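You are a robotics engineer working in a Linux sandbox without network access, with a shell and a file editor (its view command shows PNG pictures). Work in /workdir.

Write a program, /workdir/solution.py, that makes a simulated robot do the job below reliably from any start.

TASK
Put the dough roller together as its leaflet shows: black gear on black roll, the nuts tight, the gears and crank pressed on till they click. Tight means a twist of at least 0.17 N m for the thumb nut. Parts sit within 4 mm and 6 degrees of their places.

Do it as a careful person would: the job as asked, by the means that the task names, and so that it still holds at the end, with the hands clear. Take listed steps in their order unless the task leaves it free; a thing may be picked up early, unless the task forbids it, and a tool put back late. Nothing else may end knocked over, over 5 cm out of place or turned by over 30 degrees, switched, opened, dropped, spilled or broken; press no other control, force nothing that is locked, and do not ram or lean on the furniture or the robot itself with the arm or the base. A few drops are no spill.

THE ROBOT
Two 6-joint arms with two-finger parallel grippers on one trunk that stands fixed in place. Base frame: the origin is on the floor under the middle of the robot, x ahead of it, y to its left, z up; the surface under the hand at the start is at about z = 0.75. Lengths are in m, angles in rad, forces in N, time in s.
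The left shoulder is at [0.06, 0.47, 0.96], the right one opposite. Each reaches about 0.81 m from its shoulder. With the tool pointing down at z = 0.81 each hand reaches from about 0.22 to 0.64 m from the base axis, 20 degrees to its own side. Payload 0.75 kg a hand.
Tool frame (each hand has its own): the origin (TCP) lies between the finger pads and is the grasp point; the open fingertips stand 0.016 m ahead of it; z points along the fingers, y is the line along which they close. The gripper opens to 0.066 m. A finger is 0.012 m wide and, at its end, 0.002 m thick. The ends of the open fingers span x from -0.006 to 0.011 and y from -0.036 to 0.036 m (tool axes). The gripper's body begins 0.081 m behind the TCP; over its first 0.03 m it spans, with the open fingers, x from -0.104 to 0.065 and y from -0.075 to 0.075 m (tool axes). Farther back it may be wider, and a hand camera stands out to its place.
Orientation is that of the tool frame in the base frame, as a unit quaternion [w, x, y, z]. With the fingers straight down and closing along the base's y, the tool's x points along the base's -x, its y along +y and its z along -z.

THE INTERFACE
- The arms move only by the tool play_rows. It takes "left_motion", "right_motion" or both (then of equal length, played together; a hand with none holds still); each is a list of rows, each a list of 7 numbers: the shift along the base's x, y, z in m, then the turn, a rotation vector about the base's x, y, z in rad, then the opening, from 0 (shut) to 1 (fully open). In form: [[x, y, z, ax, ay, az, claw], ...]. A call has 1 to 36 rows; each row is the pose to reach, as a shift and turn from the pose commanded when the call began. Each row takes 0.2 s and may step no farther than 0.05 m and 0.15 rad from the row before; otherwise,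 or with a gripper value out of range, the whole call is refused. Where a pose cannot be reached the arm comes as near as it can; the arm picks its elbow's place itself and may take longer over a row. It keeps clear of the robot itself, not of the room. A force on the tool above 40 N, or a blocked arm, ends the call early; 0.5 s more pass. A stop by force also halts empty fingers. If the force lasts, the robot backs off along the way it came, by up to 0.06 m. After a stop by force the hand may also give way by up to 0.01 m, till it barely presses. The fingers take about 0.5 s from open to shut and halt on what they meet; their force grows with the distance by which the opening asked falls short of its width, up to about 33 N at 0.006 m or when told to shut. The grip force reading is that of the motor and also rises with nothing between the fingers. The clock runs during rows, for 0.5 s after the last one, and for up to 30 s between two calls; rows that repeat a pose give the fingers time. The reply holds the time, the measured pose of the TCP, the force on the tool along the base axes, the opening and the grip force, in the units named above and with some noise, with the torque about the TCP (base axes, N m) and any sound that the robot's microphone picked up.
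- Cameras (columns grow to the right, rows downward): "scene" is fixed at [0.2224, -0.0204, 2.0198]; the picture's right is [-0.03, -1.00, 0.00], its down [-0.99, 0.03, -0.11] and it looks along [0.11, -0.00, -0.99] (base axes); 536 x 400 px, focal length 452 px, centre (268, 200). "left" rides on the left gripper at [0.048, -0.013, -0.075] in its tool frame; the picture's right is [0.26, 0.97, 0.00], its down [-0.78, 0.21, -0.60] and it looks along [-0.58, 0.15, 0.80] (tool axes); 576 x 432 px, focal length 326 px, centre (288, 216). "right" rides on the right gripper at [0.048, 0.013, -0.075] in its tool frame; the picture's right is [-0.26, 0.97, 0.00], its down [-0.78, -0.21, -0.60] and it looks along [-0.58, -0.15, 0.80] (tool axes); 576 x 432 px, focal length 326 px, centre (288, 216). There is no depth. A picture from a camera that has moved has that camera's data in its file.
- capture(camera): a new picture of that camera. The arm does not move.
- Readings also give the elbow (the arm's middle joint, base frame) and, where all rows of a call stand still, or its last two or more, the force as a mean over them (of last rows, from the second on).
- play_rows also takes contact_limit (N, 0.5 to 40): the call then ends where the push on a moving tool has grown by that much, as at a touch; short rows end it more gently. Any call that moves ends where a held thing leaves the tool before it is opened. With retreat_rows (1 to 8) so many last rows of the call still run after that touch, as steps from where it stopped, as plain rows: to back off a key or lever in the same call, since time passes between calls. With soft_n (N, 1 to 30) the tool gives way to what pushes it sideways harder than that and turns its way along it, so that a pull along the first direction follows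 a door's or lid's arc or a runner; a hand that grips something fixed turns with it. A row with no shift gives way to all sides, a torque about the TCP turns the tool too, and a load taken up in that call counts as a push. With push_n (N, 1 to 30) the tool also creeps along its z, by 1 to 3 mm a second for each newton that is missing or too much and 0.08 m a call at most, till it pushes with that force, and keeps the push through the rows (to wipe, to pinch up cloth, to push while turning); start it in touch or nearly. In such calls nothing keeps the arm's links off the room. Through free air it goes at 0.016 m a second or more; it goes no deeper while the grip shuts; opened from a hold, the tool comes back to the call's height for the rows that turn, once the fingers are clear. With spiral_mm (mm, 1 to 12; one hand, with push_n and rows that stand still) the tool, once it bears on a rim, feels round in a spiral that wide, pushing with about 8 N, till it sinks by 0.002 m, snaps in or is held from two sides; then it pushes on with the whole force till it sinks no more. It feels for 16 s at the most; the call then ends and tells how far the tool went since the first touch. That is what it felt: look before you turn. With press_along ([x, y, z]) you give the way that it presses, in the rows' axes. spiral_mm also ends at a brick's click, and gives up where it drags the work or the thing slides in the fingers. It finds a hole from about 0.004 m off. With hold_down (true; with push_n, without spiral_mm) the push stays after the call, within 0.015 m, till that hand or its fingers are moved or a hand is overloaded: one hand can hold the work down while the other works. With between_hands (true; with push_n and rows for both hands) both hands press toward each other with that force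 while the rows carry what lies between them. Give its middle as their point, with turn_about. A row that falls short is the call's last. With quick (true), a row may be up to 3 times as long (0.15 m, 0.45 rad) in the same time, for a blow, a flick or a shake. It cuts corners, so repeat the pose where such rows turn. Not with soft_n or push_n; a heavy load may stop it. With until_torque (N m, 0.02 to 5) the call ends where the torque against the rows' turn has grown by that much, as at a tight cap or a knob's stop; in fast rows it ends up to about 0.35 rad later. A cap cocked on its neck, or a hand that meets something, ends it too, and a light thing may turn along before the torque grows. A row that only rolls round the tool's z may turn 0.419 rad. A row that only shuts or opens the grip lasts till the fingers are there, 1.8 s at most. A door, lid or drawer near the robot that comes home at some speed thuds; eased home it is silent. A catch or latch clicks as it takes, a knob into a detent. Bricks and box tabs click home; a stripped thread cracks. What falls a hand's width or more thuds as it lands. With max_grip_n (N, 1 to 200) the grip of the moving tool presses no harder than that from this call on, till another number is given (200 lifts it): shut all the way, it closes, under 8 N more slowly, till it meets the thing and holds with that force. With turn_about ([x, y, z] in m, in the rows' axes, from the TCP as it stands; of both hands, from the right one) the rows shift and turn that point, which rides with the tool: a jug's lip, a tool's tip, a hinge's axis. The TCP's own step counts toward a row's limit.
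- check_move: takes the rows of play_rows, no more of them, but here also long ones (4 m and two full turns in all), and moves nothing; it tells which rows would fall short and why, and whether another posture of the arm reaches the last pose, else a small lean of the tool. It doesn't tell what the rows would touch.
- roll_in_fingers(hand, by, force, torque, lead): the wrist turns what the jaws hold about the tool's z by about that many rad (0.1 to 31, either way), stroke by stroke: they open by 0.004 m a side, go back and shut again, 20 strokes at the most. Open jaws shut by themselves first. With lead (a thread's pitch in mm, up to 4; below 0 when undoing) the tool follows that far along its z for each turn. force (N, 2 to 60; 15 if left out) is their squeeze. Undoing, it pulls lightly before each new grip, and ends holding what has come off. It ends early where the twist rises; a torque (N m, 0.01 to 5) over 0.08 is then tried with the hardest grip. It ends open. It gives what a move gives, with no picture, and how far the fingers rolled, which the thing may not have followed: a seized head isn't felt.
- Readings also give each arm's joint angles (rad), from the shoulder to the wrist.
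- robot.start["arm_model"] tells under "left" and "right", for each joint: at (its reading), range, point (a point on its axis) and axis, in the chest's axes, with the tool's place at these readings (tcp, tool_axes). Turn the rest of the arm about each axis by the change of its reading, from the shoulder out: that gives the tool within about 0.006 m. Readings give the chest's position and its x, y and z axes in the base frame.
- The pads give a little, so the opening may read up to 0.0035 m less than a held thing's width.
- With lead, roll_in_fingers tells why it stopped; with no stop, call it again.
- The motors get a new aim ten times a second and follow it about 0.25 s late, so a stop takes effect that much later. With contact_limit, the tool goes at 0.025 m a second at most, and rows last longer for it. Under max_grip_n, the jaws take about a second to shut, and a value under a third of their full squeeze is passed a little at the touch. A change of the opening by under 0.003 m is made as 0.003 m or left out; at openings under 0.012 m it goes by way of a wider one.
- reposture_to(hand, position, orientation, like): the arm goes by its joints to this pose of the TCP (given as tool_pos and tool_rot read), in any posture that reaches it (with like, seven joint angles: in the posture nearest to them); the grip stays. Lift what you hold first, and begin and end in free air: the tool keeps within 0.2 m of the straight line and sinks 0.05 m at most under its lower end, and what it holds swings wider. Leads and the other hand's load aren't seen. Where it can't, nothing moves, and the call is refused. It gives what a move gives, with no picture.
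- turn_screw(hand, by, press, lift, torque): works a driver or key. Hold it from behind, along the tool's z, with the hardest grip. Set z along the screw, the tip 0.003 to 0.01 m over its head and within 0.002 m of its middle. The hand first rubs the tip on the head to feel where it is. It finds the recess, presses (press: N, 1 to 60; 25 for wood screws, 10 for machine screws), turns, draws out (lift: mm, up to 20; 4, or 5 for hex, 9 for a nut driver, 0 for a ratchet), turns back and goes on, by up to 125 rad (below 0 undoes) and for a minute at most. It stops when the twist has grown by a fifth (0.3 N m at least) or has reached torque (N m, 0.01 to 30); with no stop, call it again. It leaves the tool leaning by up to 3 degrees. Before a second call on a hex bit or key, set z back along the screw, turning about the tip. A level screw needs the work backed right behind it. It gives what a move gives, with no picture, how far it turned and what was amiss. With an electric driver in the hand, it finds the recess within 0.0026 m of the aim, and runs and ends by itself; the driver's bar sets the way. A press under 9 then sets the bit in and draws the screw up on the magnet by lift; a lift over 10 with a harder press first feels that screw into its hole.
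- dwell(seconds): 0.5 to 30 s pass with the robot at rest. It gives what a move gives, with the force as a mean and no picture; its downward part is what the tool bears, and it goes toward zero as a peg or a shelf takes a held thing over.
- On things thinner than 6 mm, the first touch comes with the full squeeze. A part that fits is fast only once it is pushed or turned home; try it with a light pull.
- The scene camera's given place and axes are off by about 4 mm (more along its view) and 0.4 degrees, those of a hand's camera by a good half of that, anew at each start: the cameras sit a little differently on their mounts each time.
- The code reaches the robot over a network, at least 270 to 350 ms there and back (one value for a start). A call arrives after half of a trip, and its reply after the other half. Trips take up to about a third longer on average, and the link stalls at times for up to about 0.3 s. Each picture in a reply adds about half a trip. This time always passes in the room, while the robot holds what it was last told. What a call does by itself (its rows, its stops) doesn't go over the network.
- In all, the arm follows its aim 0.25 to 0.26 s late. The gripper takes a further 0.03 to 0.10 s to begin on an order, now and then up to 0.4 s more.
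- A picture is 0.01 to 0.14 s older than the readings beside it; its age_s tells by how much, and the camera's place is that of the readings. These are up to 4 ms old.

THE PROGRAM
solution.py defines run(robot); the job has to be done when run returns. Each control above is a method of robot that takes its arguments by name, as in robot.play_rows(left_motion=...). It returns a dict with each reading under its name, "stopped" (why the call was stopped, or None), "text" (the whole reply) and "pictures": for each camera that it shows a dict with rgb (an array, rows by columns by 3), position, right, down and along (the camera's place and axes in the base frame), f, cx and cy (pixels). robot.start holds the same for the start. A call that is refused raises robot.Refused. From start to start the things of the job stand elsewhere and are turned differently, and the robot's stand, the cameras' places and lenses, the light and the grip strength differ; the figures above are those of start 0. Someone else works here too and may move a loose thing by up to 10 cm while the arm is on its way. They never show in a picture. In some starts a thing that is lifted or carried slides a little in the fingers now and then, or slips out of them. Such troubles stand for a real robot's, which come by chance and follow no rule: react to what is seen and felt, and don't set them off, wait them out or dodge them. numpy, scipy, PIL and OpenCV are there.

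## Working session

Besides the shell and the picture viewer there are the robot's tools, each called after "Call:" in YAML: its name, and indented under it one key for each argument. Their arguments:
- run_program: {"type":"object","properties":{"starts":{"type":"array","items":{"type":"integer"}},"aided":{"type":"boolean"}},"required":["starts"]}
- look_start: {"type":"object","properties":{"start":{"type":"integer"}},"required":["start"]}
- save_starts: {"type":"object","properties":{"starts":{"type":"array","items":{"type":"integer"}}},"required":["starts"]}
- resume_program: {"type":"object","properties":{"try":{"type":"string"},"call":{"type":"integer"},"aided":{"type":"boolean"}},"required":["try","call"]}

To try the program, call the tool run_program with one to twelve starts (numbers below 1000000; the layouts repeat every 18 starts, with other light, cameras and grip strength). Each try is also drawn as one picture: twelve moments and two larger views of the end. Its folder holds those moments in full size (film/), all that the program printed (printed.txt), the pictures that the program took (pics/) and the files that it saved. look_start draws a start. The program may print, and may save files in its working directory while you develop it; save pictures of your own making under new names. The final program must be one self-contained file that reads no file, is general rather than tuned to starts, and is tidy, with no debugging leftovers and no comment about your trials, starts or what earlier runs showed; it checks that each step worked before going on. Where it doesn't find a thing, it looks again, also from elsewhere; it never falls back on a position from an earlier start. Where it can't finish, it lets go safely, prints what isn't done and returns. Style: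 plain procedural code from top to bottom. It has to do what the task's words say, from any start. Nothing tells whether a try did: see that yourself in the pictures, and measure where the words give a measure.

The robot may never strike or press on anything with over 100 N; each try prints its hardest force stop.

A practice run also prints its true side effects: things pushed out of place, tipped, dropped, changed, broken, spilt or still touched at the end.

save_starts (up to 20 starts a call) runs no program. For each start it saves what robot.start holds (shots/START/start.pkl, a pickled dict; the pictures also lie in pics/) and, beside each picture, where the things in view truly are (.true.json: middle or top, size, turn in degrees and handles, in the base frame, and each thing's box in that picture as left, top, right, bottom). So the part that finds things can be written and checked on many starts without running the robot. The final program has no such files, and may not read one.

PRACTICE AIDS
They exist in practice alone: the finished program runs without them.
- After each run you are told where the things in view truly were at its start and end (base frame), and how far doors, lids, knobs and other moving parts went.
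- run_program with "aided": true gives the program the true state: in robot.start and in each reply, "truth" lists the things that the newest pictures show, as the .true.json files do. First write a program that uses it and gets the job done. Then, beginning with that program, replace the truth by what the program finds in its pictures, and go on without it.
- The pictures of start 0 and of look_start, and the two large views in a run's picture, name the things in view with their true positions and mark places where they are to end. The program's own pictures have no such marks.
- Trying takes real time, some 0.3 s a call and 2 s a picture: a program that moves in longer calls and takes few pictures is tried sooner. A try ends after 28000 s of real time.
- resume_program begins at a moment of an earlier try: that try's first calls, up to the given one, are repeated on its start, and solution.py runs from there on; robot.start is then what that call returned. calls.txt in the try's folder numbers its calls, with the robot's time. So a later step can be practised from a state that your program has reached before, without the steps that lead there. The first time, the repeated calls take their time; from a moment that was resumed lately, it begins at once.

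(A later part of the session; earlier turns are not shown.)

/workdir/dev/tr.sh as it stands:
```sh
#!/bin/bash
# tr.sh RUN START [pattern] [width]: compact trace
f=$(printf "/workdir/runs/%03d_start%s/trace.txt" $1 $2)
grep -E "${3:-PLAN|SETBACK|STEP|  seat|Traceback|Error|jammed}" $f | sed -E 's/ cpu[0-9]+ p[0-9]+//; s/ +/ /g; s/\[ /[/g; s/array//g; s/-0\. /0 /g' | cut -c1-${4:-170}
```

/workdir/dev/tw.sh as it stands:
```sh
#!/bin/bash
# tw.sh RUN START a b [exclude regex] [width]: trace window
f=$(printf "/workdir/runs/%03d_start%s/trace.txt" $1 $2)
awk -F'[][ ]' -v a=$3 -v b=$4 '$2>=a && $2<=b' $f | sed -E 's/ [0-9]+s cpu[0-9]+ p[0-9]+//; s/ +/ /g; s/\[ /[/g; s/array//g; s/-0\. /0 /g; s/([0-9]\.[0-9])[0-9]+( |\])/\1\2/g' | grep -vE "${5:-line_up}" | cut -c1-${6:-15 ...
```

```bash
cd /workdir && cat src/80_fitting.py
```

```text
# ---------------------------------------------------------------- putting parts into their seats

NUT_TWIST = 0.3
WRIST_END = 2.7


def move_frame(T):
    """The frame has been shifted, and with it all that is mounted on it."""
    frame = things_named('frame')[0]
    shift = lying_at(T[:3, 3], np.arctan2(T[1, 0], T[0, 0])) @ inv(lying_at(frame['T'][:3, 3], np.arctan2(frame['T'][1, 0], frame['T'][0, 0])))
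    for thing in [frame] + [step['thing'] for step in STEPS if step['thing']]:
        thing['T'] = shift @ thing['T']


def fit_frame(views, others=()):
    """The frame in some views: where it is believed to be or, if that fits clearly better, shifted."""
    frame = things_named('frame')[0]
    fits = [fit(views, frame['shape'], frame['T'], belief([spread, spread, 0.0003, 0.001, 0.001, 5 * spread]), reaches, all_but(frame) + list(others), 2)
            for spread, reaches in ((0.001, (10, 7, 5, 3, 2)), (0.008, (26, 18, 12, 8, 5, 3, 2)))]
    steady, moved = (found['edges'] @ found['counts'] / (found['counts'].sum() + 20) for found in fits)
    found = fits[int(moved > steady + 0.03)]
    note('  frame', round(steady, 2), round(moved, 2), found['counts'], difference(found['seen'][-1], frame['T']) * [1000, 1000, 1000, 57, 57, 57])  #dev
    snap('frame', views, frame['shape'], found['seen'], all_but(frame))  #dev
    if max(steady, moved) < 0.22 and found['counts'].sum() > 200:
        frame['lost'] = True
        raise Setback('the frame is not where it was')
    if moved > max(steady + 0.1, 0.55) and found['counts'].sum() > 200 and mismatch(frame['shape'], fits[1]['T'], frame['T']) > 0.008:
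        note('FRAME MOVED')  #dev
        move_frame(fits[1]['T'])
    return found


def frame_seen(view):
    """The frame's pose as this view shows it, which takes the arm's remaining error out."""
    found = fit_frame([view])
    return found['seen'][0] if found['edges'][0] > 0.25 and found['counts'][0] > 30 else frame_pose()


def anchor(views, others=()):
    """Sets the cameras' poses right by the frame in their pictures."""
    found = fit_frame(views, others)
    for view, seen, edges, count in zip(views, found['seen'], found['edges'], found['counts']):
        if edges > 0.25 and count > 30:
            view['T'] = frame_pose() @ inv(seen) @ view['T']


def second_look(arm):
    """One camera tells badly how the held part lies. The other hand's looks from two sides, and the part's pose is corrected."""
    thing, helper, tool = arm['held'], other_arm(arm), tool_of(arm)
    shape, blinded, pad = thing['shape'], is_blinded(arm), apply(tool, (0, 0, 0.01))
    fingers = [solid + EY * arm['width'] / 2 for solid in KINDS['finger']['solids']]
    gripper = dict(shape=make_shape(mirrored(fingers, 1) + [box(*(corners.T.ravel() / MM)) for corners in BODY], 20), T=tool)
    others, thing['T'] = all_but(thing) + [gripper], tool @ thing['in hand']
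    views = close_views(helper, marks_of(thing), 2 + blinded, others, [] if blinded else [dict(T=tool @ arm['mount'])])
    park(helper)
    view = look(arm['hand'])
    see_held(arm, view)
    thing['in doubt'] = False
    if not views:
        return
    anchor(views, [gripper])
    own = thing['T'] if blinded else frame_pose() @ inv(frame_seen(view)) @ thing['T']

    def fitted(T, reaches):
        return judge(views, shape, fit(views, shape, T, belief([0.004] * 3 + [0.03] * 3), reaches, others, 0.5), others)
    found = max([fitted(own, reaches) for reaches in ((6, 4, 3, 2), (14, 10, 7, 5, 3, 2))], key=quality_of)
    changes = [np.r_[0, 0, 0, angle * tool[:3, 1]] for angle in (0.12, -0.12, 0.25, -0.25, 0.4, -0.4, 0.55, -0.55)]
    changes += [np.r_[tool[:3, [0, 2]] @ slide, 0, 0, 0] for slide in circle(0.006, sides=6)]
    slid = max([fitted(nudged(own, change, pad), (14, 10, 7, 5, 3, 2)) for change in changes], key=quality_of)
    note('  second look', round(found['quality'], 2), round(slid['quality'], 2), found['counts'], found['edges'], *[difference(inv(frame_pose()) @ aligned(shape, f['T'], own), inv(frame_pose()) @ own) * [1000, 1000, 1000, 57, 57, 57] for f in (found, slid)], truth_error(shape, found['T']))  #dev
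    found = slid if slid['quality'] > found['quality'] + 0.04 + min(12 * mismatch(shape, slid['T'], found['T']), 0.1) else found
    snap('second', views, shape, found['seen'], others)  #dev
    if found['quality'] > 0.3 and found['counts'].sum() > max(25, 20 * (mismatch(shape, found['T'], own) / MM - 2)):
        change = inv(own) @ aligned(shape, found['T'], own)
        thing.update({'in hand': thing['in hand'] @ change, 'correction': thing['correction'] @ change})


def leading_point(shape, T, way):
    """The middle of the side of a part that goes in first."""
    corners = apply(T, shape['corners'])
    return T[:3, 3] + way * np.max((corners - T[:3, 3]) @ way)


def left_to_go(arm, T, way):
    return (T[:3, 3] - (tool_of(arm) @ arm['held']['in hand'])[:3, 3]) @ way


def seat_seen(arm, place, step):
    """Looks at the held part and the frame. Returns the pose of the seat (place, in the frame's axes) and the way in."""
    view = look(arm['hand'])
    see_held(arm, view)
    frame = frame_pose() if is_blinded(arm) else frame_seen(view)
    return frame @ place, frame[:3, :3] @ step['way']


def hover(arm, place, step, height, within=0.4 * MM):
    """Lines the held part up with its seat, at a height before it. While its pose is in doubt it keeps a little farther off,
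    and the other hand looks at it."""
    thing = arm['held']
    for _ in range(5):
        T, way = seat_seen(arm, place, step)
        aloft = shifted(T, -way * (height + 0.005 * thing['in doubt']))
        tool = tool_for(arm, aloft)
        far = miss(arm, tool)
        if far > 0.003:
            glide(arm, tool, 0.006)
        if thing['in doubt']:
            second_look(arm)
            check_hold(arm, place)
            continue
        line_up(arm, tool, leading_point(thing['shape'], aloft, way), way, min(thing['shape']['radius'], 0.05), within)
        if far < 15 * within:
            break
    return T, way


def check_hold(arm, place):
    """Makes sure that the hand will have room at the seat, with the part as it now lies in the fingers."""
    if hand_room(tool_for(arm, frame_pose() @ place)[None], arm['held']['grasp']['opening'], obstacles())[0] < -0.0015:
        raise Setback(f"the {arm['held']['shape']['name']} has turned too far in the fingers")


def come_before(arm, hold, place, step):
    """Carries the held part to where it is still clear of the frame, and lines it up there."""
    T, way, cloud = frame_pose() @ place, frame_pose()[:3, :3] @ step['way'], obstacles()
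    check_hold(arm, place)
    height = step['entry'] + 0.013
    q = nearest_posture(arm, tool_for(arm, shifted(T, -way * height)), hold['q'])
    while clearance(arm, q, arm['width'], cloud)[0] < 0.009 and height < step['entry'] + 0.05:
        if not np.any(np.abs(postures(arm, tool_for(arm, shifted(T, -way * (height + 0.005))))[0] - q).max(1) < 0.5):
            break
        height += 0.005
        q = nearest_posture(arm, tool_for(arm, shifted(T, -way * height)), q)
    travel(arm, q)
    if height > step['entry'] + 0.014:
        hover(arm, place, step, height, 0.8 * MM)


def rub(arm, way, radius):
    """Takes the held part round a small loop with the light joints, while it bears gently along the way."""
    shape, centre, along = arm['held']['shape'], arm['q'], np.outer(way, way)
    point = leading_point(shape, tool_of(arm) @ arm['held']['in hand'], way)
    J, outward = jacobian(arm, centre, point), unit(np.cross(way, point - arm['shoulder']))
    weights = np.block([[np.eye(3), 0 * along], [0 * along, min(shape['radius'], 0.05) * (0.35 * np.eye(3) + 0.65 * along)]])
    angles = np.linspace(0, 2 * np.pi, 17)[:, None]
    ring = np.cos(angles) * outward + np.sin(angles) * np.cross(way, outward)
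    loop = np.c_[radius * ring, np.sin(3 * angles) * way * min(0.4 * radius / shape['radius'], 0.03)]
    A = weights @ J
    qs = centre + np.linalg.solve(A.T @ A + np.diag([1e-5, 10, 2e-3, 1e-5, 1e-5, 1e-5]), A.T @ weights @ loop.T).T
    ways = np.clip(np.diff(np.vstack([centre, qs]), axis=0) / 0.0006, -1, 1) * (1, 0, 1, 1, 1, 1)
    ways[0, 2] = 0
    aims = resting_aim(arm, qs) + 0.9 * ways * friction_band(arm, centre) + GIVE * ((4 * way + 0.6 * np.cross(way, ring)) @ J[:3])
    play({arm['hand']: np.vstack([aims, resting_aim(arm, qs[-1]) + GIVE * (4 * way @ J[:3])])})


def feel_in(arm, T, way, end, enough):
    """Slides the held part on till it is so far from its seat (end), in short steps that keep any touch gentle.
    Where it is held up farther out than is enough, it is rubbed round the spot till it slips in."""
    radii, lead, left, rubbed_at = [], 0, left_to_go(arm, T, way), np.inf
    log = []  #dev
    while left > end and not has_lost(arm):
        stride = np.clip(left - end + 0.001, 0.0025, 0.0035)
        follow(arm, straight(arm, tool_for(arm, shifted(T, -way * (left - stride - lead))), 0.0018), hold=1)
        gone = left - left_to_go(arm, T, way)
        lead = np.clip(lead + 0.5 * (stride - gone), -0.002, 0.002)
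        log.append(where(arm, T, way))  #dev
        if gone < 0.35 * stride:
            if left < rubbed_at - 0.004:
                radii, rubbed_at = [0.003, 0.0022, 0.0013], left
            if left - gone < enough or not radii:
                break
            rub(arm, way, radii.pop())
            lead /= 2
            log.append('R' + where(arm, T, way))  #dev
        left = left_to_go(arm, T, way)
    note('  feel', ' '.join(log))  #dev


def enter(arm, place, step, entry, end, enough):
    """Puts the held part in from a height (entry) and looks whether it has come far enough. Returns the seat's pose and the way in."""
    across = np.eye(3)[np.abs(step['way']) < 0.5]
    for attempt, offset in enumerate(np.vstack([np.zeros((3, 2)), circle(0.002, sides=4)]) @ across):
        arm['held']['in doubt'] |= is_blinded(arm) or attempt in (1, 2, 5)
        T, way = hover(arm, shifted(place, offset), step, entry + 0.003)
        feel_in(arm, T, way, end, enough)
        seen, way = seat_seen(arm, place, step)
        note('  entry', step['name'], attempt, round(left_to_go(arm, T, way) * 1000, 1), 'seen', where(arm, seen, way), 'of', enough * 1000)  #dev
        seen = shifted(seen, way * ((T - seen)[:3, 3] @ way) / 2)
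        if left_to_go(arm, seen, way) < enough + min(attempt + 1, 3) * 0.5 * MM:
            return seen, way
        glide(arm, shifted(tool_of(arm), -way * max(entry + 0.004 - left_to_go(arm, seen, way), 0.005)), 0.005)
    raise Setback(f"the {step['name']} does not go in")


def start_in(arm, place, step, started):
    """Brings the held part as far as it goes without force. The cover passes the nuts and the gears a little aside."""
    name, entry = step['name'], 0.008 if started else step['entry']
    if started and name in FASTENED:
        return seat_seen(arm, place, step)
    if name in PRESSED:
        return enter(arm, place, step, entry, entry - 0.009, entry - 0.006)
    if name == 'nut':
        return enter(arm, place, step, entry, 0.003, 0.009)
    if name == 'cover':
        return enter(arm, shifted(place, 0.0025 * EX), step, entry, 0.0105, 0.0125)
    return enter(arm, place, step, entry, -0.004, 0.003)


def lower_cover(arm, T, way):
    """Leans the cover's outer wall on the boss that guides it and slides it down."""
    T = shifted(T, -0.004 * T[:3, 0])
    glide(arm, tool_for(arm, shifted(T, -way * 0.0105)))
    feel_in(arm, T, way, -0.004, 0.003)
    return True


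def bed_in(arm, T, way):
    """Rubs the tray on the base, so that it drops between the ridges that hold it."""
    rub(arm, way, 0.0025)
    note('  bedded', where(arm, T, way))  #dev
    return True


def press_on(arm, T, way):
    """Presses a gear or the crank along its shaft till it snaps home. The joints are aimed so that the push is straight."""
    SOUNDS.clear()
    force, left = 0, left_to_go(arm, T, way)
    for _ in range(40):
        stride = 0.008 if left > 0.012 else 0.003
        aims = aims_along(arm, straight(arm, tool_for(arm, shifted(T, -way * (left - stride))), 0.002))[0]
        play({arm['hand']: aims + GIVE * (way @ jacobian(arm, arm['q'], T[:3, 3] - way * left)[:3]) * force})
        gone, left = left - left_to_go(arm, T, way), left_to_go(arm, T, way)
        note('  press', force, 'left', round(left * 1000, 1), felt(arm), difference(tool_of(arm), tool_for(arm, shifted(T, -way * left))) * [1000, 1000, 1000, 57, 57, 57])  #dev
        if any('snap' in sound or 'click' in sound for sound in SOUNDS):
            return True
        if force > 42 or left < -0.012 or has_lost(arm):
            break
        force = force + 4 if gone < 0.4 * stride else max(force - 2 * (gone > stride), 0)
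    return False


def tighten(arm):
    """Turns on in small steps with the full grip. Returns whether the twist rose to what a tight nut takes."""
    set_fingers(arm, 0, max_grip_n=200)
    twists = [0]
    for turned in range(16):
        reply = spin(arm, 0.06 if twists[-1] < 0.18 else 0.03)
        twists.append(-np.array(reply[arm['hand'] + '_torque']) @ tool_of(arm)[:3, 2])
        note('   twist', round(twists[-1], 2), round(arm['q'][5], 3))  #dev
        if twists[-1] > NUT_TWIST or (turned > 3 and twists[-1] < 0.11):
            break
    return max(twists) > NUT_TWIST - 0.05


def screw_on(arm, T, way):
    """Runs a nut down its stud with strokes of the wrist and tightens it. The fingertips stay above the bar's rib."""
    if not is_along_stud(arm['held']['grasp']):
        return False
    turned = 0
    for _ in range(14):
        set_fingers(arm, 0, max_grip_n=15)
        if arm['width'] < 0.019:
            break
        before = arm['q'][5] * arm['side']
        stopped = spin(arm, max(WRIST_END - 0.6 - before, 0.01), until_torque=0.12)['stopped']
        turned += arm['q'][5] * arm['side'] - before
        note('  stroke', round(turned, 1), bool(stopped), in_frame(arm), felt(arm))  #dev
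        if (stopped or turned > 36 or arm['held'].get('started')) and tighten(arm):
            return True
        set_fingers(arm, 0.0315, max_grip_n=200)
        R = tool_of(arm)[:3, :3]
        tool = pose(T[:3, 3] - way * (0.0095 + TIP), turn(np.cross(R[:, 2], way)) @ R)
        if miss(arm, tool) > 0.0018:
            glide(arm, tool, 0.004, 0.0015)
        spin(arm, -WRIST_END - arm['q'][5] * arm['side'])
    return False


def drive_home(arm, T, way, name):
    """Finishes what was started. Returns whether it felt right; the part stays where it is in any case."""
    finish = press_on if name in PRESSED else {'nut': screw_on, 'cover': lower_cover, 'tray': bed_in}.get(name)
    try:
        return not finish or finish(arm, T, way)
    except Setback as setback:
        note('SETBACK in finishing', setback)  #dev
        return False


def is_seated(step, offset):
    """Whether a part is in its place. The rolls have some end play, which the gears and the crank share; the tray has play too,
    but must lie flat. A nut's lean can't be told, and the crank turns freely."""
    name = step['name']
    play = 0.003 * (name in PRESSED or 'roll' in name)
    shift = offset[:3] - np.clip(offset[0], -play, play) * EX
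    if name == 'tray':
        return norm(shift[:2]) < 0.0042 and abs(shift[2]) < 0.002 and norm(offset[3:5]) < 0.02 and abs(offset[5]) < 0.075
    return norm(shift[:2]) < 0.003 and abs(shift[2]) < 0.0028 and (name == 'nut' or norm(offset[3 + (name == 'crank'):]) < 0.075)


def check_seat(arm, thing, step):
    """Measures how a part sits in the frame. Returns its offset from its place (a shift and a turn in the frame's axes),
    or None if it is not clearly seen there. A poor fit is held against all other ways in which the part might lie."""
    shape, others, views = thing['shape'], all_but(thing), [look(arm['hand'])]
    home = aligned(shape, frame_pose() @ step['T'], thing['T'])
    clear = 0.33 if step['name'] == 'nut' else max(0.48 - 0.05 * step['checks'], 0.33)
    step['checks'] += 1

    def fitted(T, spreads, reaches):
        prior = belief(spreads, frame_pose()[:3, :3])
        return judge(views, shape, fit(views, shape, T, prior, reaches, others, 0.5), others)
    for count in (1, 2):
        views += close_views(arm, marks_of(thing), count, others, views)
        anchor(views)
        free = max([fitted(T, [0.004] * 3 + [0.08] * 3, (12, 8, 6, 4, 3, 2)) for T in (home, thing['T'])], key=quality_of)
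        slid = shifted(home, np.clip(free['T'][:3, 3] - home[:3, 3], -0.004, 0.004) * (1, 1, 0))
        seated = max([fitted(T, [0.002, 0.002, 0.0005, 0.005, 0.005, 0.02], (5, 4, 3, 2)) for T in (home, slid)], key=quality_of)
        found = free if free['quality'] > seated['quality'] + 0.04 else seated
        if found['quality'] < 0.56 and step['name'] != 'nut':
            otherwise = examine(views, shape, apply(home, shape['middle']), 0.008 + 0.3 * shape['radius'], others)
            note('  otherwise', round(otherwise['quality'], 2), otherwise['quality'] and truth_error(shape, otherwise['T']))  #dev
            found = otherwise if otherwise['quality'] > found['quality'] + 0.08 else found
        T = aligned(shape, found['T'], home)
        offset = difference(inv(frame_pose()) @ T, inv(frame_pose()) @ home)
        note('  seat', round(seated['quality'], 2), round(free['quality'], 2), found['counts'], offset * [1000, 1000, 1000, 57, 57, 57], 'truth', truth_seat(step))  #dev
        snap('seat', views[-count - 1:], shape, [T] * (count + 1), others)  #dev
        if found['quality'] > clear + 0.07 and is_seated(step, offset):
            break
    if found['quality'] < clear:
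        return None
    thing.update(T=T, views=views)
    return offset
```

```bash
cd /workdir && for s in 45 48 66 63; do echo == $s; dev/tr.sh 32 $s 'PUSH guard|pushing|inspect guard|STEP crank' 150 | awk '/STEP crank/{f=1} f' | awk '/PUSH/{d=($0~/drag/)} d' | sed 's/ T \[.*//' | head -36; done
```

```text
== 45
[1268 2662s] PUSH guard left drag [-26.91 -59.2 0. 0. 0. 0. ] [0.42 -0.31 -0.86] [-36.1 -11.89 19.29]
[1271 2685s] pushing [-0.24 0.95 -3.93] F [-2.8, 2.2, -1.1]
[1272 2687s] pushing [-6.1 -2.86 -8.59] F [-4.7, 2.5, 0.3]
[1273 2692s] pushing [-7.61 -4.62 -7.4 ] F [3.6, -2.3, -0.1]
[1274 2694s] pushing [-0.56 0.79 -4.53] F [5.5, -4.3, -1.5]
[1275 2697s] pushing [0.88 -0.44 1.64] F [-1.6, 1.9, -1.4]
[1280 2713s] inspect guard 0.24 at [602. 96. 784.] up [-0.01 -0.03 -1. ] err [-46. -23. 32.] tilt 64
[1293 2745s] inspect guard 0.78 at [650. 116. 753.] up [0 -0.9 0.43] err [2. -3. 1.] tilt 64
[1293 2745s] PUSH guard left drag [-43.54 -91.78 0. 0. 0. 0. ] [0.75 -0.25 -0.62] [36.21 -13.54 44.02]
[1300 2779s] pushing [1.53 0.29 1.85] F [0.9, -0.9, -1.1]
[1301 2781s] pushing [-5.58 -7.95 -3.52] F [-1.7, 1.2, 0.8]
[1302 2787s] pushing [-6.73 -4.65 -8.71] F [-2.6, 1.9, 0.5]
[1303 2790s] pushing [0.45 0.91 -3.19] F [-1.6, 2.0, -0.3]
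[1304 2792s] pushing [1.19 -1.03 -3.19] F [4.0, -5.6, -1.2]
[1308 2802s] inspect guard 0.13 at [608. 66. 784.] up [0.17 0.04 0.98] err [-41. -56. 32.] tilt 64
[1321 2832s] inspect guard 0.82 at [652. 119. 751.] up [0.01 -0.9 0.43] err [3. -3. -1.] tilt 64
[1321 2832s] PUSH guard left drag [-83.44 -8.02 0. 0. 0. 0. ] [0.32 -0.3 -0.9 ] [3.75 -11.72 58.29]
[1324 2853s] pushing [0.96 0.18 1.29] F [7.3, -3.9, -0.7]
[1325 2856s] pushing [-1.34 -1.69 -0.84] F [-0.7, 0.7, 5.3]
[1326 2862s] pushing [-5.58 -1.6 -11.6 ] F [2.2, -1.1, -0.9]
[1327 2864s] pushing [-0.38 -0.19 -4.51] F [1.0, -0.5, -0.8]
[1328 2866s] pushing [-0.98 0.96 -2.7 ] F [2.4, -0.3, -0.4]
[1332 2875s] inspect guard 0.2 at [576. 104. 785.] up [0.15 -0.33 0.93] err [-57. -2. 33.] tilt 64
[1345 2910s] inspect guard 0.85 at [635. 103. 752.] up [0.01 -0.9 0.43] err [2. -3. -0.] tilt 64
[1345 2910s] PUSH guard left drag [-72.74 -75.5 0. 0. 0. 0. ] [0.55 -0.45 -0.7 ] [46.42 -13.7 12.63]
[1350 2938s] pushing [1.46 0.19 -0.98] F [1.2, -0.5, -1.7]
[1351 2940s] pushing [-4.53 -5.21 -6.6 ] F [-1.7, 0.4, 0.3]
[1352 2946s] pushing [-4.15 -1.48 -6.58] F [3.5, -1.4, 0.9]
[1353 2948s] pushing [-1.07 -0.83 -5.18] F [5.1, -5.5, -1.6]
[1354 2951s] pushing [1.27 -0.39 -0.94] F [2.3, -1.6, -0.5]
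[1358 2964s] inspect guard 0.11 at [563. 71. 785.] up [-0.12 -0.33 -0.93] err [-68. -41. 33.] tilt 64
[1371 2994s] inspect guard 0.84 at [633. 109. 752.] up [-0.01 -0.9 0.43] err [2. -3. -0.] tilt 64
[1383 3042s] PUSH guard left drag [-63.14 7.94 0. 0. 0. 0. ] [0.62 -0.02 -0.79] [-24.72 -11.72 42.53]
[1388 3070s] pushing [0.32 -1.44 1.45] F [-5.5, 4.1, 0.8]
[1389 3072s] pushing [-0.48 -2.53 0.57] F [2.3, 0.5, 6.0]
[1390 3077s] pushing [-1. -0.55 0.23] F [-0.3, 0.4, 3.0]
== 48
[1227 2602s] PUSH guard left drag [-10.78 17.47 0. 0. 0. 0. ] [0.63 -0.25 -0.73] [-18.75 -13.7 30.89]
[1234 2628s] pushing [1.18 -0.04 2.27] F [3.3, 0.3, -0.5]
[1235 2630s] pushing [-2.72 6.69 -8.98] F [-7.6, 1.5, 0.3]
[1236 2633s] pushing [-0.41 6.72 -7.51] F [-0.2, 0.4, 2.1]
[1237 2635s] pushing [-0.79 -0.35 -4.14] F [4.6, -0.2, -0.3]
[1238 2637s] pushing [-1.2 -0.3 -5.48] F [6.9, -0.9, -1.7]
[1242 2649s] inspect guard 0.78 at [732. 296. 751.] up [-0.01 -0.9 0.43] err [0 -1. -1.] tilt 64
[1242 2649s] PUSH guard left drag [12.91 96.91 0. 0. 0. 0. ] [0.6 0.23 -0.77] [21.02 -13.54 57.09]
[1248 2680s] pushing [0.15 0.15 0.31] F [1.7, -0.1, -0.4]
[1249 2682s] pushing [2.25 9.1 -1.17] F [-0.2, -0.2, 2.3]
[1250 2688s] pushing [-0.84 4.76 -5.45] F [1.1, -2.1, 1.7]
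[1251 2690s] pushing [-1.06 0.26 -3.95] F [-1.3, 0.9, -0.9]
[1252 2693s] pushing [0.33 -0.33 -3.95] F [5.0, -1.0, -1.0]
[1256 2700s] inspect guard 0.79 at [737. 361. 751.] up [-0.01 -0.9 0.44] err [-1. -1. -1.] tilt 64
[1256 2700s] PUSH guard left drag [-4.87 78.83 0. 0. 0. 0. ] [0.42 -0.07 -0.91] [5.59 -11.89 56.69]
[1261 2727s] pushing [1.22 -0.49 2.82] F [-2.1, 0.6, -0.3]
[1262 2729s] pushing [1.26 6.52 -0.44] F [-3.3, 0.4, 4.6]
[1263 2735s] pushing [0.69 4.04 -0.62] F [-2.6, -0.7, 5.2]
[1264 2737s] pushing [-0.9 0.22 -4.76] F [0.0, 0.0, -0.3]
[1265 2739s] pushing [1.16 -0.32 -4.05] F [6.4, 0.0, -0.6]
[1270 2752s] inspect guard 0.77 at [735. 437. 752.] up [-0.01 -0.9 0.43] err [0 -1. -0.] tilt 64
== 66
[1292 2828s] PUSH guard left drag [8.64 42.19 0. 0. 0. 0. ] [0.52 -0.2 -0.83] [30.46 -13.54 56.36]
[1296 2847s] pushing [0.48 -0.13 2.58] F [3.5, 0.2, 0.0]
[1297 2849s] pushing [-1.47 7.59 -5.57] F [-3.5, 0.2, 0.4]
[1298 2853s] pushing [-2.51 8.76 -9.36] F [-0.8, -0.8, -0.9]
[1299 2855s] pushing [-0.73 -1.01 -5.67] F [7.1, -1.1, -0.5]
[1300 2858s] pushing [-1.28 -0.08 -6.27] F [-3.1, 0.6, -1.0]
[1304 2866s] inspect guard 0.51 at [740. 312. 753.] up [0.01 -0.93 0.37] err [-7. 11. 1.] tilt 64
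[1306 2873s] inspect guard 0.35 at [743. 303. 753.] up [-0.01 -0.88 0.48] err [-4. 2. 1.] tilt 64
[1318 2899s] inspect guard 0.79 at [746. 301. 752.] up [-0.01 -0.89 0.46] err [-1. 0 -0.] tilt 64
[1333 2954s] PUSH guard left drag [15.06 51.65 0. 0. 0. 0. ] [0.66 -0.17 -0.74] [31.64 -14.44 21.23]
[1337 2979s] pushing [0.66 -0.52 1.2 ] F [-0.9, 0.2, -1.1]
[1338 2982s] pushing [1.07 9.5 -2.37] F [-1.8, 1.7, 1.9]
[1339 2986s] pushing [-2.82 8.6 -9.56] F [-0.2, -0.3, 0.6]
[1340 2988s] pushing [-1.02 -0.47 -3.47] F [-4.5, 0.5, -0.5]
[1341 2991s] pushing [-0.83 0.74 -4.9 ] F [-2.0, -0.7, -0.8]
[1346 3007s] inspect guard 0.27 at [740. 291. 756.] up [0.04 -0.99 0.13] err [-5. 15. 4.] tilt 64
[1348 3012s] inspect guard 0.47 at [740. 285. 759.] up [-0.04 -0.94 0.34] err [-5. 9. 7.] tilt 64
[1361 3050s] PUSH guard left drag [10.45 107.45 0. 0. 0. 0. ] [0.36 -0.19 -0.92] [42.91 -11.89 50.1 ]
[1366 3074s] pushing [0.58 0.19 1.09] F [-2.4, -0.4, 0.3]
[1367 3077s] pushing [0.95 9.65 -3.48] F [-7.3, 1.1, 0.1]
[1368 3083s] pushing [-2.68 9.5 -9.13] F [2.5, -0.5, -0.8]
[1369 3086s] pushing [0.6 0.1 -2.71] F [7.4, -0.1, -1.5]
[1370 3088s] pushing [0 -0.88 -4.13] F [-0.2, 0.2, -0.6]
[1374 3098s] inspect guard 0.14 at [741. 333. 780.] up [0.39 -0.88 0.28] err [-8. 66. 28.] tilt 64
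[1387 3134s] inspect guard 0.82 at [747. 266. 753.] up [-0.01 -0.9 0.44] err [-2. -1. 1.] tilt 64
[1387 3134s] PUSH guard left drag [9.97 71.15 0. 0. 0. 0. ] [0.52 -0.35 -0.78] [34.69 -12.8 49.75]
[1392 3164s] pushing [-0.16 0.11 0.58] F [-0.3, 0.4, 0.1]
[1393 3166s] pushing [1.92 10.18 -2.09] F [0.7, 0.3, 2.0]
[1394 3170s] pushing [-2.93 7.77 -9.58] F [-2.0, -0.5, 0.0]
[1395 3173s] pushing [-0.35 -0.37 -3.56] F [3.1, 1.0, -1.2]
[1396 3176s] pushing [-0.77 0.52 -5. ] F [-4.6, 1.7, -0.3]
[1400 3181s] inspect guard 0.16 at [730. 285. 790.] up [-0.59 0.81 0.04] err [-18. 18. 38.] tilt 64
[1413 3214s] inspect guard 0.81 at [747. 266. 753.] up [-0.01 -0.9 0.44] err [-1. -1. 1.] tilt 64
[1413 3214s] PUSH guard left drag [9.77 64.22 0. 0. 0. 0. ] [0.52 -0.29 -0.81] [2.81 -12.63 50.8 ]
[1420 3243s] pushing [1.91 0.66 4.03] F [2.6, -0.4, -0.5]
[1421 3245s] pushing [1.5 9.68 -0.46] F [1.9, 0.8, 2.9]
== 63
```

```bash
cd /workdir && dev/tr.sh 31 27 'DRAG|bear|RESULT' 150 | sed 's/ T \[.*//' | head -12; sed -n '/^def aims_along/,/^def follow/p' src/60_moving.py >/dev/null; grep -n "guard" src/20_parts.py -A3 | cut -c1-220
```

```text
[1215 2549s] DRAG (0, -1.9, 25) [-41.9 27.29 0. ] 5 [0.53 -0.59 -0.61] [0.49 1.18 0.78 0.78 0.41 -0.98]
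[1221 2571s] bear [-2.28 1.26 -8.11] F [0.4, -0.1, -1.1]
[1223 2575s] bear [-1.96 0.12 -4.67] F [3.2, -2.4, 3.1]
[1229 2586s] RESULT [-44.61 38.26 -0.72 0.57 -0.07 -18.64] of [-41.9 27.29 0. ]
[1229 2586s] DRAG (-20, -1.9, 25) [-42.54 26.28 0. ] 5 [0.41 -0.25 -0.88] [0.58 1.04 0.88 0 0.74 0 ]
[1232 2599s] bear [-0.35 -1.75 1.73] F [1.8, -1.0, 2.4]
[1234 2604s] bear [-1.28 -1.63 -0.49] F [1.2, -1.4, 4.2]
[1255 2653s] RESULT [-41.39 18.58 -1.33 0.42 0.24 -24.86] of [-42.54 26.28 0. ]
[1255 2653s] DRAG (0, -1.9, 30) [20.92 34.09 0 ] 4 [0.35 -0.14 -0.93] [0.57 1.01 0.9 -0.09 0.87 0.22]
[1259 2668s] bear [0.56 -0.28 3.13] F [2.5, -3.3, 1.8]
[1261 2672s] bear [1.12 -3.92 5.18] F [3.0, -3.4, 7.8]
[1282 2726s] RESULT [22.01 25.95 0.14 0.33 0 4.12] of [20.92 34.09 0 ]
67:    define('guard', plate + [box(-50, 50, -1.9, 1.9, 28.6, 52), box(-50, 50, -1.9, 26, 52, 56)], 'yellow', 2.5,
68-           rests=((0, -52, 24), EY, -EZ, EZ), tilts=(12, 24))
69-
70-    slope = [(-25.2, 42.7), (31.3, 72.2)]
```

```bash
cd /workdir && for s in 45 48 63; do echo == $s; dev/tr.sh 32 $s 'PLAN guard|PUSH|SETBACK|inspect guard|STEP (guard|crank)|search guard' 150 | awk '/STEP crank/{f=1} f' | grep -v "guard inf" | tail -n $([ $s = 63 ] && echo 30 || echo 10); done; echo; for s in 41 40; do echo == $s;  dev/tr.sh 32 $s 'SETBACK|STEP|PUSH|FRAME' 130 | head -50 | awk '{printf "%s | ", $0} END {print ""}' | sed 's/ [0-9]*s\]/]/g'; done
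```

```text
== 45
[1371 2994s] inspect guard 0.84 at [633. 109. 752.] up [-0.01 -0.9 0.43] err [2. -3. -0.] tilt 64
[1371 2994s] PUSH guard left [23.98 0.84 0. 0. 0 -21.92] [0.64 -0.03 -0.77] [-60.67 19.07 49.57]
[1383 3042s] inspect guard 0.79 at [674. 110. 752.] up [0.01 -0.9 0.44] err [3. -2. -0.] tilt 64
[1383 3042s] PUSH guard left drag [-63.14 7.94 0. 0. 0. 0. ] [0.62 -0.02 -0.79] [-24.72 -11.72 42.53]
[1396 3088s] inspect guard 0.8 at [611. 120. 752.] up [0.01 -0.9 0.43] err [2. -3. -0.] tilt 64
[1396 3088s] PLAN guard 32.3 left [-20. 11.5 27.4] [0.27 0.05 -0.96] [0.08 -0.26 -0.96] None
[1427 3156s] inspect guard 0.76 at [562. 90. 752.] up [0. -0.9 0.44] err [1. -2. 0.] tilt 64
[1427 3156s] PLAN guard 20.9 left [-20. 7.35 27.65] [0.21 -0.26 -0.94] [0.21 -0.26 -0.94] None
[1450 3200s] inspect guard 0.77 at [570. 35. 751.] up [0.01 -0.9 0.44] err [1. -3. -1.] tilt 64
[1450 3200s] PLAN guard 8.7 right [49.3 18.3 54. ] [0.33 0.62 -0.72] [0.37 -0.59 -0.72] None
== 48
[1284 2798s] PUSH guard left [11.17 19.48 0. 0 0 15.44] [0.6 0.01 -0.8 ] [-48.94 8.8 65.43]
[1295 2841s] inspect guard 0.74 at [739. 469. 752.] up [0 -0.91 0.42] err [-1. -1. -0.] tilt 64
[1295 2841s] PUSH guard left [-53.1 20.56 0. 0 0. 34.52] [0.45 0.1 -0.89] [42.56 -9.49 20.32]
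[1310 2892s] inspect guard 0.59 at [715. 460. 751.] up [-0.03 -0.9 0.43] err [-3. 2. -1.] tilt 64
[1312 2898s] inspect guard 0.74 at [718. 458. 750.] up [-0.01 -0.9 0.43] err [0. 0 -2.] tilt 64
[1312 2898s] PUSH guard left [-3.03 34.08 0. 0 0 17.69] [0.58 -0.24 -0.78] [-60.47 15.75 62.41]
[1325 2940s] inspect guard 0.79 at [724. 484. 752.] up [0 -0.9 0.43] err [-1. -1. -0.] tilt 64
[1325 2940s] PLAN guard 28.7 left [49.3 18.3 54. ] [0.31 -0.63 -0.72] [0.62 -0.33 -0.72] None
[1349 2987s] inspect guard 0.8 at [733. 467. 751.] up [-0.01 -0.9 0.43] err [-1. -1. -1.] tilt 64
[1349 2987s] PLAN guard 18.8 left [20. 7.35 27.65] [0.26 -0.22 -0.94] [-0.06 -0.33 -0.94] None
== 63
[1388 2904s] STEP crank done
[1394 2925s] inspect guard 0.77 at [672. 68. 751.] up [0. -0.9 0.43] err [1. -5. -1.] tilt 64
[1394 2925s] PUSH guard left [-26.53 22.52 0. 0 0 -29.07] [0.45 -0.57 -0.69] [-39.39 -10.09 21.72]
[1407 2964s] inspect guard 0.81 at [659. 104. 753.] up [0. -0.9 0.43] err [1. -4. 1.] tilt 64
[1407 2964s] PUSH guard left [-54.73 -53.22 0. 0. 0 -7.05] [0.53 -0.37 -0.76] [37.51 10.44 62.17]
[1420 3012s] inspect guard 0.74 at [643. 50. 751.] up [0.03 -0.9 0.43] err [1. -4. -1.] tilt 64
[1420 3012s] PUSH guard left [-8.84 45.14 0. 0 0. -34.81] [0.47 -0.28 -0.84] [-37.52 -8.99 33.87]
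[1431 3055s] inspect guard 0.81 at [647. 96. 752.] up [0. -0.9 0.44] err [1. -3. -0.] tilt 64
[1431 3055s] PLAN guard 18.0 left [-49.3 18.3 54. ] [0.7 -0.07 -0.72] [0.33 -0.62 -0.72] None
[1456 3124s] inspect guard 0.73 at [570. -15. 752.] up [-0.01 -0.9 0.43] err [1. -2. 0.] tilt 64
[1456 3124s] PLAN guard 9.1 right [49.3 18.3 54. ] [0.33 0.62 -0.72] [0.37 -0.59 -0.72] None
[1484 3188s] inspect guard 0.71 at [490. -330. 761.] up [-0.02 -0.9 0.43] err [-2. -2. 1.] tilt 64
[1484 3188s] PLAN guard 1.9 right [0. 11.5 27.4] [-0.04 -0.07 -1. ] [0.94 0. -0.34] [0. -46.1]
[1514 3257s] SETBACK the guard has turned too far in the fingers
[1527 3295s] inspect guard 0.78 at [490. -331. 761.] up [0.02 -0.89 0.46] err [-2. -2. 1.] tilt 64
[1527 3295s] PLAN guard 1.9 right [0. 11.5 27.4] [-0.04 0.07 -1. ] [0.94 -0.01 -0.34] [0. -46.1]
[1579 3399s] STEP guard done

== 41
[219] STEP tray done | [266] STEP block done | [313] STEP block done | [354] STEP idler roll done | [395] STEP drive roll done | [437] STEP bar done | [474] STEP bar done | [553] STEP nut done | [635] STEP nut done | [673] STEP nut NOT DONE | [782] STEP nut done | [843] STEP nut NOT DONE | [972] SETBACK stopped: stopped in row 1 (left hand): the held thing left the tool; the commanded pose is now the measured on | [978] SETBACK the nut is not where it was | [980] SETBACK the nut is not where it was | [982] SETBACK the nut is not where it was | [984] SETBACK the nut is not where it was | [986] SETBACK the nut is not where it was | [988] SETBACK the nut is not where it was | [990] SETBACK the nut is not where it was | [992] SETBACK the nut is not where it was | [994] SETBACK the nut is not where it was | [996] SETBACK the nut is not where it was | [998] SETBACK the nut is not where it was | [1000] SETBACK the nut is not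 where it was | [1002] SETBACK the nut is not where it was | [1048] STEP black gear done | [1064] SETBACK the fingers missed the white gear | [1127] STEP white gear done | [1198] STEP cover done | [1260] STEP crank done | [1303] STEP guard done | [1402] STEP chute done | 
== 40
[198] STEP tray done | [243] STEP block done | [247] PUSH block right [-7.04 53.79 0. 0 0. 41.97] [0.67 -0.14 -0.73] [-18.11 -41.83 26. ] | [259] PUSH block right [-18.73 46.21 0. 0 0 29.46] [0.56 0.23 -0.8 ] [-19.09 -44.29 19.12] | [337] STEP block done | [379] STEP idler roll done | [424] STEP drive roll done | [477] STEP bar done | [524] STEP bar done | [663] STEP nut done | [741] STEP nut done | [779] STEP nut NOT DONE | [884] STEP nut done | [929] STEP nut NOT DONE | [1041] SETBACK stopped: stopped in row 2 (left hand): the held thing left the tool; the commanded pose is now the measured o | [1047] SETBACK the nut is not where it was | [1049] SETBACK the nut is not where it was | [1051] SETBACK the nut is not where it was | [1053] SETBACK the nut is not where it was | [1055] SETBACK the nut is not where it was | [1057] SETBACK the nut is not where it was | [1059] SETBACK the nut is not where it was | [1061] SETBACK the nut is not where it was | [1063] SETBACK the nut is not where it was | [1065] SETBACK the nut is not where it was | [1067] SETBACK the nut is not where it was | [1069] SETBACK the nut is not where it was | [1071] SETBACK the nut is not where it was | [1112] STEP black gear done | [1144] SETBACK the fingers missed the white gear | [1166] SETBACK the fingers missed the white gear | [1186] SETBACK the fingers missed the white gear | [1206] SETBACK the fingers missed the white gear | [1226] SETBACK the fingers missed the white gear | [1248] SETBACK the fingers missed the white gear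 | [1269] SETBACK the fingers missed the white gear | [1288] SETBACK the fingers missed the white gear | [1307] SETBACK the fingers missed the white gear | [1325] SETBACK the fingers missed the white gear | [1403] STEP cover done | [1453] STEP crank NOT DONE | [1482] STEP crank done | [1539] STEP guard done | [1601] STEP chute done | 
```

```bash
cd /workdir && dev/tw.sh 32 41 843 982 'line_up|twist' 190 | sed 's/ T \[.*w / w /' | cut -c1-190 | head -70
```

```text
[843] frame 0.7 0.7 [266 127 117 381] [0.6 -0.7 1.3 -0.1 -0.0 -0.0]
[843] seat 0.2 0.5 [108 138 159 162] [0.0 0.6 5.9 2.9 -2.0 0 ] truth (([0.7, 0.8, 5.5]), 0, None)
[843] STEP nut NOT DONE
[843] PLAN nut 0.1 left [0. 0. 11.] [0.0 -0.0 -1. ] [0. 0 -1.] [-70.1 44.1]
[846] sight 0.4 152 [-0.5 0.0 -0.3]
[848] sight 0.4 176 [-0.1 -0.0 -0.1]
[855] at grasp [0.3 -0.1 0.8 ] 
[856] grip 22.2 of 24.0
[858] held 0.4 0.4 [122] 11 [0.2 0.1 -0.2 0.0 0 0. ] [0.2 -0.4 -0.2 1.9 0.1 0. ] 22.2
[859] held 0.4 0.4 [122] 11 [0.1 0.1 -0.1 0.0 0 0. ] [-0.3 -0.3 -0.0 1.7 -1.5 0. ] 22.2
[859] frame 0.7 0.7 [303] [-0.3 -0.3 -0.0 -0.0 0.0 -0.1]
[861] stroke 0.4 False [-69.5 43.2 127.4] F [2.9, -2.4, -3.2] w 0.0 g 16.0
[876] stroke 5.2 False [-69.9 44.4 126.8 ] F [0.2, -0.4, -0.8] w 0.0 g 12.0
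[886] stroke 10.0 False [-69.8 43.6 125.6] F [1.1, -3.0, 1.5] w 0.0 g 16.7
[896] stroke 14.7 False [-69.9 43.8 126.5] F [-0.5, 1.3, -0.9] w 0.0 g 11.9
[906] stroke 19.5 False [-69.9 44.2 126.7] F [2.3, -3.4, 4.5] w 0.0 g 12.4
[916] stroke 24.3 False [-70.2 44.7 129.5] F [-4.1, 3.9, -1.4] w 0.0 g 12.5
[929] stroke 29.1 False [-69.6 43.7 123.4] F [1.3, -2.2, 4.4] w 0.0 g 15.3
[939] stroke 33.9 False [-70.0 43.9 124.4] F [-2.3, 1.3, -1.0] w 0.0 g 12.3
[949] play_rows stopped in row 6 (left hand): the torque grew by the amount asked; the commanded pose is now the measured one stopped in row 6 (left hand): the torque grew by the amount aske
[949] stroke 35.4 True [-67.5 38.2 124.8] F [-4.6, -0.1, 5.2] w 0.0 g 11.2
[962] play_rows stopped in row 2 (left hand): the torque grew by the amount asked; the commanded pose is now the measured one stopped in row 2 (left hand): the torque grew by the amount aske
[962] stroke 35.5 True [-63.0 44.4 126.3 ] F [5.0, -7.3, -0.1] w 0.0 g 8.3
[972] play_rows stopped in row 1 (left hand): the held thing left the tool; the commanded pose is now the measured one stopped in row 1 (left hand): the held thing left the tool; the command
[972] SETBACK stopped: stopped in row 1 (left hand): the held thing left the tool; the commanded pose is now the measured one
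[976] PLAN nut 0.1 left [0. 0. 11.] [0.0 -0.0 -1. ] [0. 0 -1.] [-70.1 44.1]
[978] sight 0.3 168 [2.0 -3.8 10.4]
[978] SETBACK the nut is not where it was
[978] PLAN nut 0.1 left [0. 0. 11.] [0.0 -0.0 -1. ] [0. 0 -1.] [-70.1 44.1]
[980] sight 0.2 127 [1.4 -2.8 10.3]
[980] SETBACK the nut is not where it was
[980] PLAN nut 0.1 left [0. 0. 11.] [0.0 -0.0 -1. ] [0. 0 -1.] [-70.1 44.1]
[982] sight 0.3 164 [1.8 -3.8 13.2]
[982] SETBACK the nut is not where it was
[982] PLAN nut 0.1 left [0. 0. 11.] [0.0 -0.0 -1. ] [0. 0 -1.] [-70.1 44.1]
```

```bash
cd /workdir && dev/tw.sh 32 41 938 978 '' 250 | cut -c1-200 | head -40; echo; dev/tw.sh 32 40 1000 1048 'line_up' 250 | cut -c1-200 | head -40; sed -n 1,3p runs/032_start41/calls.txt | cut -c1-300; awk '$1>=940 && $1<=976' runs/032_start41/calls.txt | cut -c1-160 | head -40
```

```text
[939] stroke 33.9 False [-70.0 43.9 124.4] F [-2.3, 1.3, -1.0] T [-0.09, 0.0, 0.0] w 0.0 g 12.3
[941] twist 0.0 -2.149
[942] twist 0.0 -2.21
[943] twist -0.0 -2.271
[944] twist 0.0 -2.327
[945] twist 0.0 -2.396
[949] play_rows stopped in row 6 (left hand): the torque grew by the amount asked; the commanded pose is now the measured one stopped in row 6 (left hand): the torque grew by the amount asked; the com
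[949] stroke 35.4 True [-67.5 38.2 124.8] F [-4.6, -0.1, 5.2] T [0.11, 0.09, -0.2] w 0.0 g 11.2
[952] twist 0.2 1.115
[953] twist -0.1 1.061
[954] twist -0.0 1.004
[955] twist 0.0 0.953
[956] twist 0.0 0.895
[962] play_rows stopped in row 2 (left hand): the torque grew by the amount asked; the commanded pose is now the measured one stopped in row 2 (left hand): the torque grew by the amount asked; the com
[962] stroke 35.5 True [-63.0 44.4 126.3 ] F [5.0, -7.3, -0.1] T [-0.11, 0.01, -0.1] w 0.0 g 8.3
[965] twist -0.0 2.562
[966] twist 0.0 2.503
[967] twist 0.0 2.44
[968] twist 0.1 2.384
[969] twist 0.2 2.332
[970] twist 0.2 2.313
[971] twist -0.0 2.28
[972] play_rows stopped in row 1 (left hand): the held thing left the tool; the commanded pose is now the measured one stopped in row 1 (left hand): the held thing left the tool; the commanded pose is
[972] SETBACK stopped: stopped in row 1 (left hand): the held thing left the tool; the commanded pose is now the measured one
[976] PLAN nut 0.1 left [0. 0. 11.] [0.0 -0.0 -1. ] [0. 0 -1.] [-70.1 44.1]
[978] sight 0.3 168 [2.0 -3.8 10.4]
[978] SETBACK the nut is not where it was
[978] PLAN nut 0.1 left [0. 0. 11.] [0.0 -0.0 -1. ] [0. 0 -1.] [-70.1 44.1]

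[1000] twist 0.0 -2.15
[1001] twist 0.0 -2.209
[1002] twist 0.0 -2.267
[1003] twist 0.0 -2.328
[1004] twist 0.0 -2.389
[1008] stroke 29.0 False [-70.7 44.8 124.9] F [2.5, -2.5, -1.1] T [0.17, -0.01, 0.0] w 0.0 g 16.2
[1010] twist -0.0 -2.155
[1011] twist 0.0 -2.215
[1012] twist 0.0 -2.271
[1013] twist -0.0 -2.331
[1014] twist 0.0 -2.396
[1018] stroke 33.7 False [-70.4 45.1 124.8 ] F [3.3, -3.3, -3.9] T [0.11, 0.15, 0.0] w 0.0 g 15.5
[1020] twist 0.0 -2.147
[1021] twist 0.0 -2.207
[1022] twist 0.0 -2.265
[1023] twist 0.0 -2.32
[1024] twist -0.0 -2.384
[1030] play_rows stopped in row 9 (left hand): the torque grew by the amount asked; the commanded pose is now the measured one stopped in row 9 (left hand): the torque grew by the amount asked; the co
[1030] stroke 36.3 True [-73.9 39.0 126.6] F [-8.3, 7.0, 1.7] T [-0.01, 0.05, -0.1] w 0.0 g 13.7
[1033] twist 0.0 0.066
[1034] twist 0.0 0.007
[1035] twist 0.1 -0.042
[1036] twist 0.2 -0.098
[1037] twist 0.2 -0.124
[1038] twist 0.1 -0.169
[1039] twist 0.2 -0.215
[1040] twist 0.0 -0.265
[1041] play_rows stopped in row 2 (left hand): the held thing left the tool; the commanded pose is now the measured one stopped in row 2 (left hand): the held thing left the tool; the commanded pose i
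[1041] SETBACK stopped: stopped in row 2 (left hand): the held thing left the tool; the commanded pose is now the measured one
[1045] PLAN nut 0.3 left [0. 0. 11.] [-0.0 0.0 -1. ] [0. 0 -1.] [-70.1 44.1]
[1047] sight 0.1 150 [2.2 -0.0 -3.7]
[1047] SETBACK the nut is not where it was
[1047] PLAN nut 0.3 left [0. 0. 11.] [-0.0 0.0 -1. ] [0. 0 -1.] [-70.1 44.1]
1 1.1 s reposture_to
2 3.0 s reposture_to
3 4.2 s reposture_to
940 1963.2 s play_rows
941 1964.3 s play_rows
942 1965.5 s play_rows
943 1966.6 s play_rows
944 1967.7 s play_rows
945 1968.7 s play_rows
946 1970.2 s play_rows
947 1973.8 s play_rows
948 1975.2 s play_rows
949 1977.2 s play_rows
950 1978.2 s reposture_to
951 1979.7 s play_rows
952 1980.8 s play_rows
953 1981.8 s play_rows
954 1983.3 s play_rows
955 1984.3 s play_rows
956 1985.4 s play_rows
957 1986.6 s play_rows
958 1988.4 s play_rows
959 1990.1 s play_rows
960 1991.9 s play_rows
961 1993.4 s play_rows
962 1994.5 s play_rows
963 1995.6 s reposture_to
964 1996.6 s play_rows
965 1997.6 s play_rows
966 1998.6 s play_rows
967 1999.6 s play_rows
968 2000.7 s play_rows
969 2001.7 s play_rows
970 2002.7 s play_rows
971 2003.8 s play_rows
972 2005.0 s play_rows
973 2006.1 s reposture_to
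974 2007.4 s play_rows
975 2008.8 s play_rows
976 2011.4 s play_rows
```

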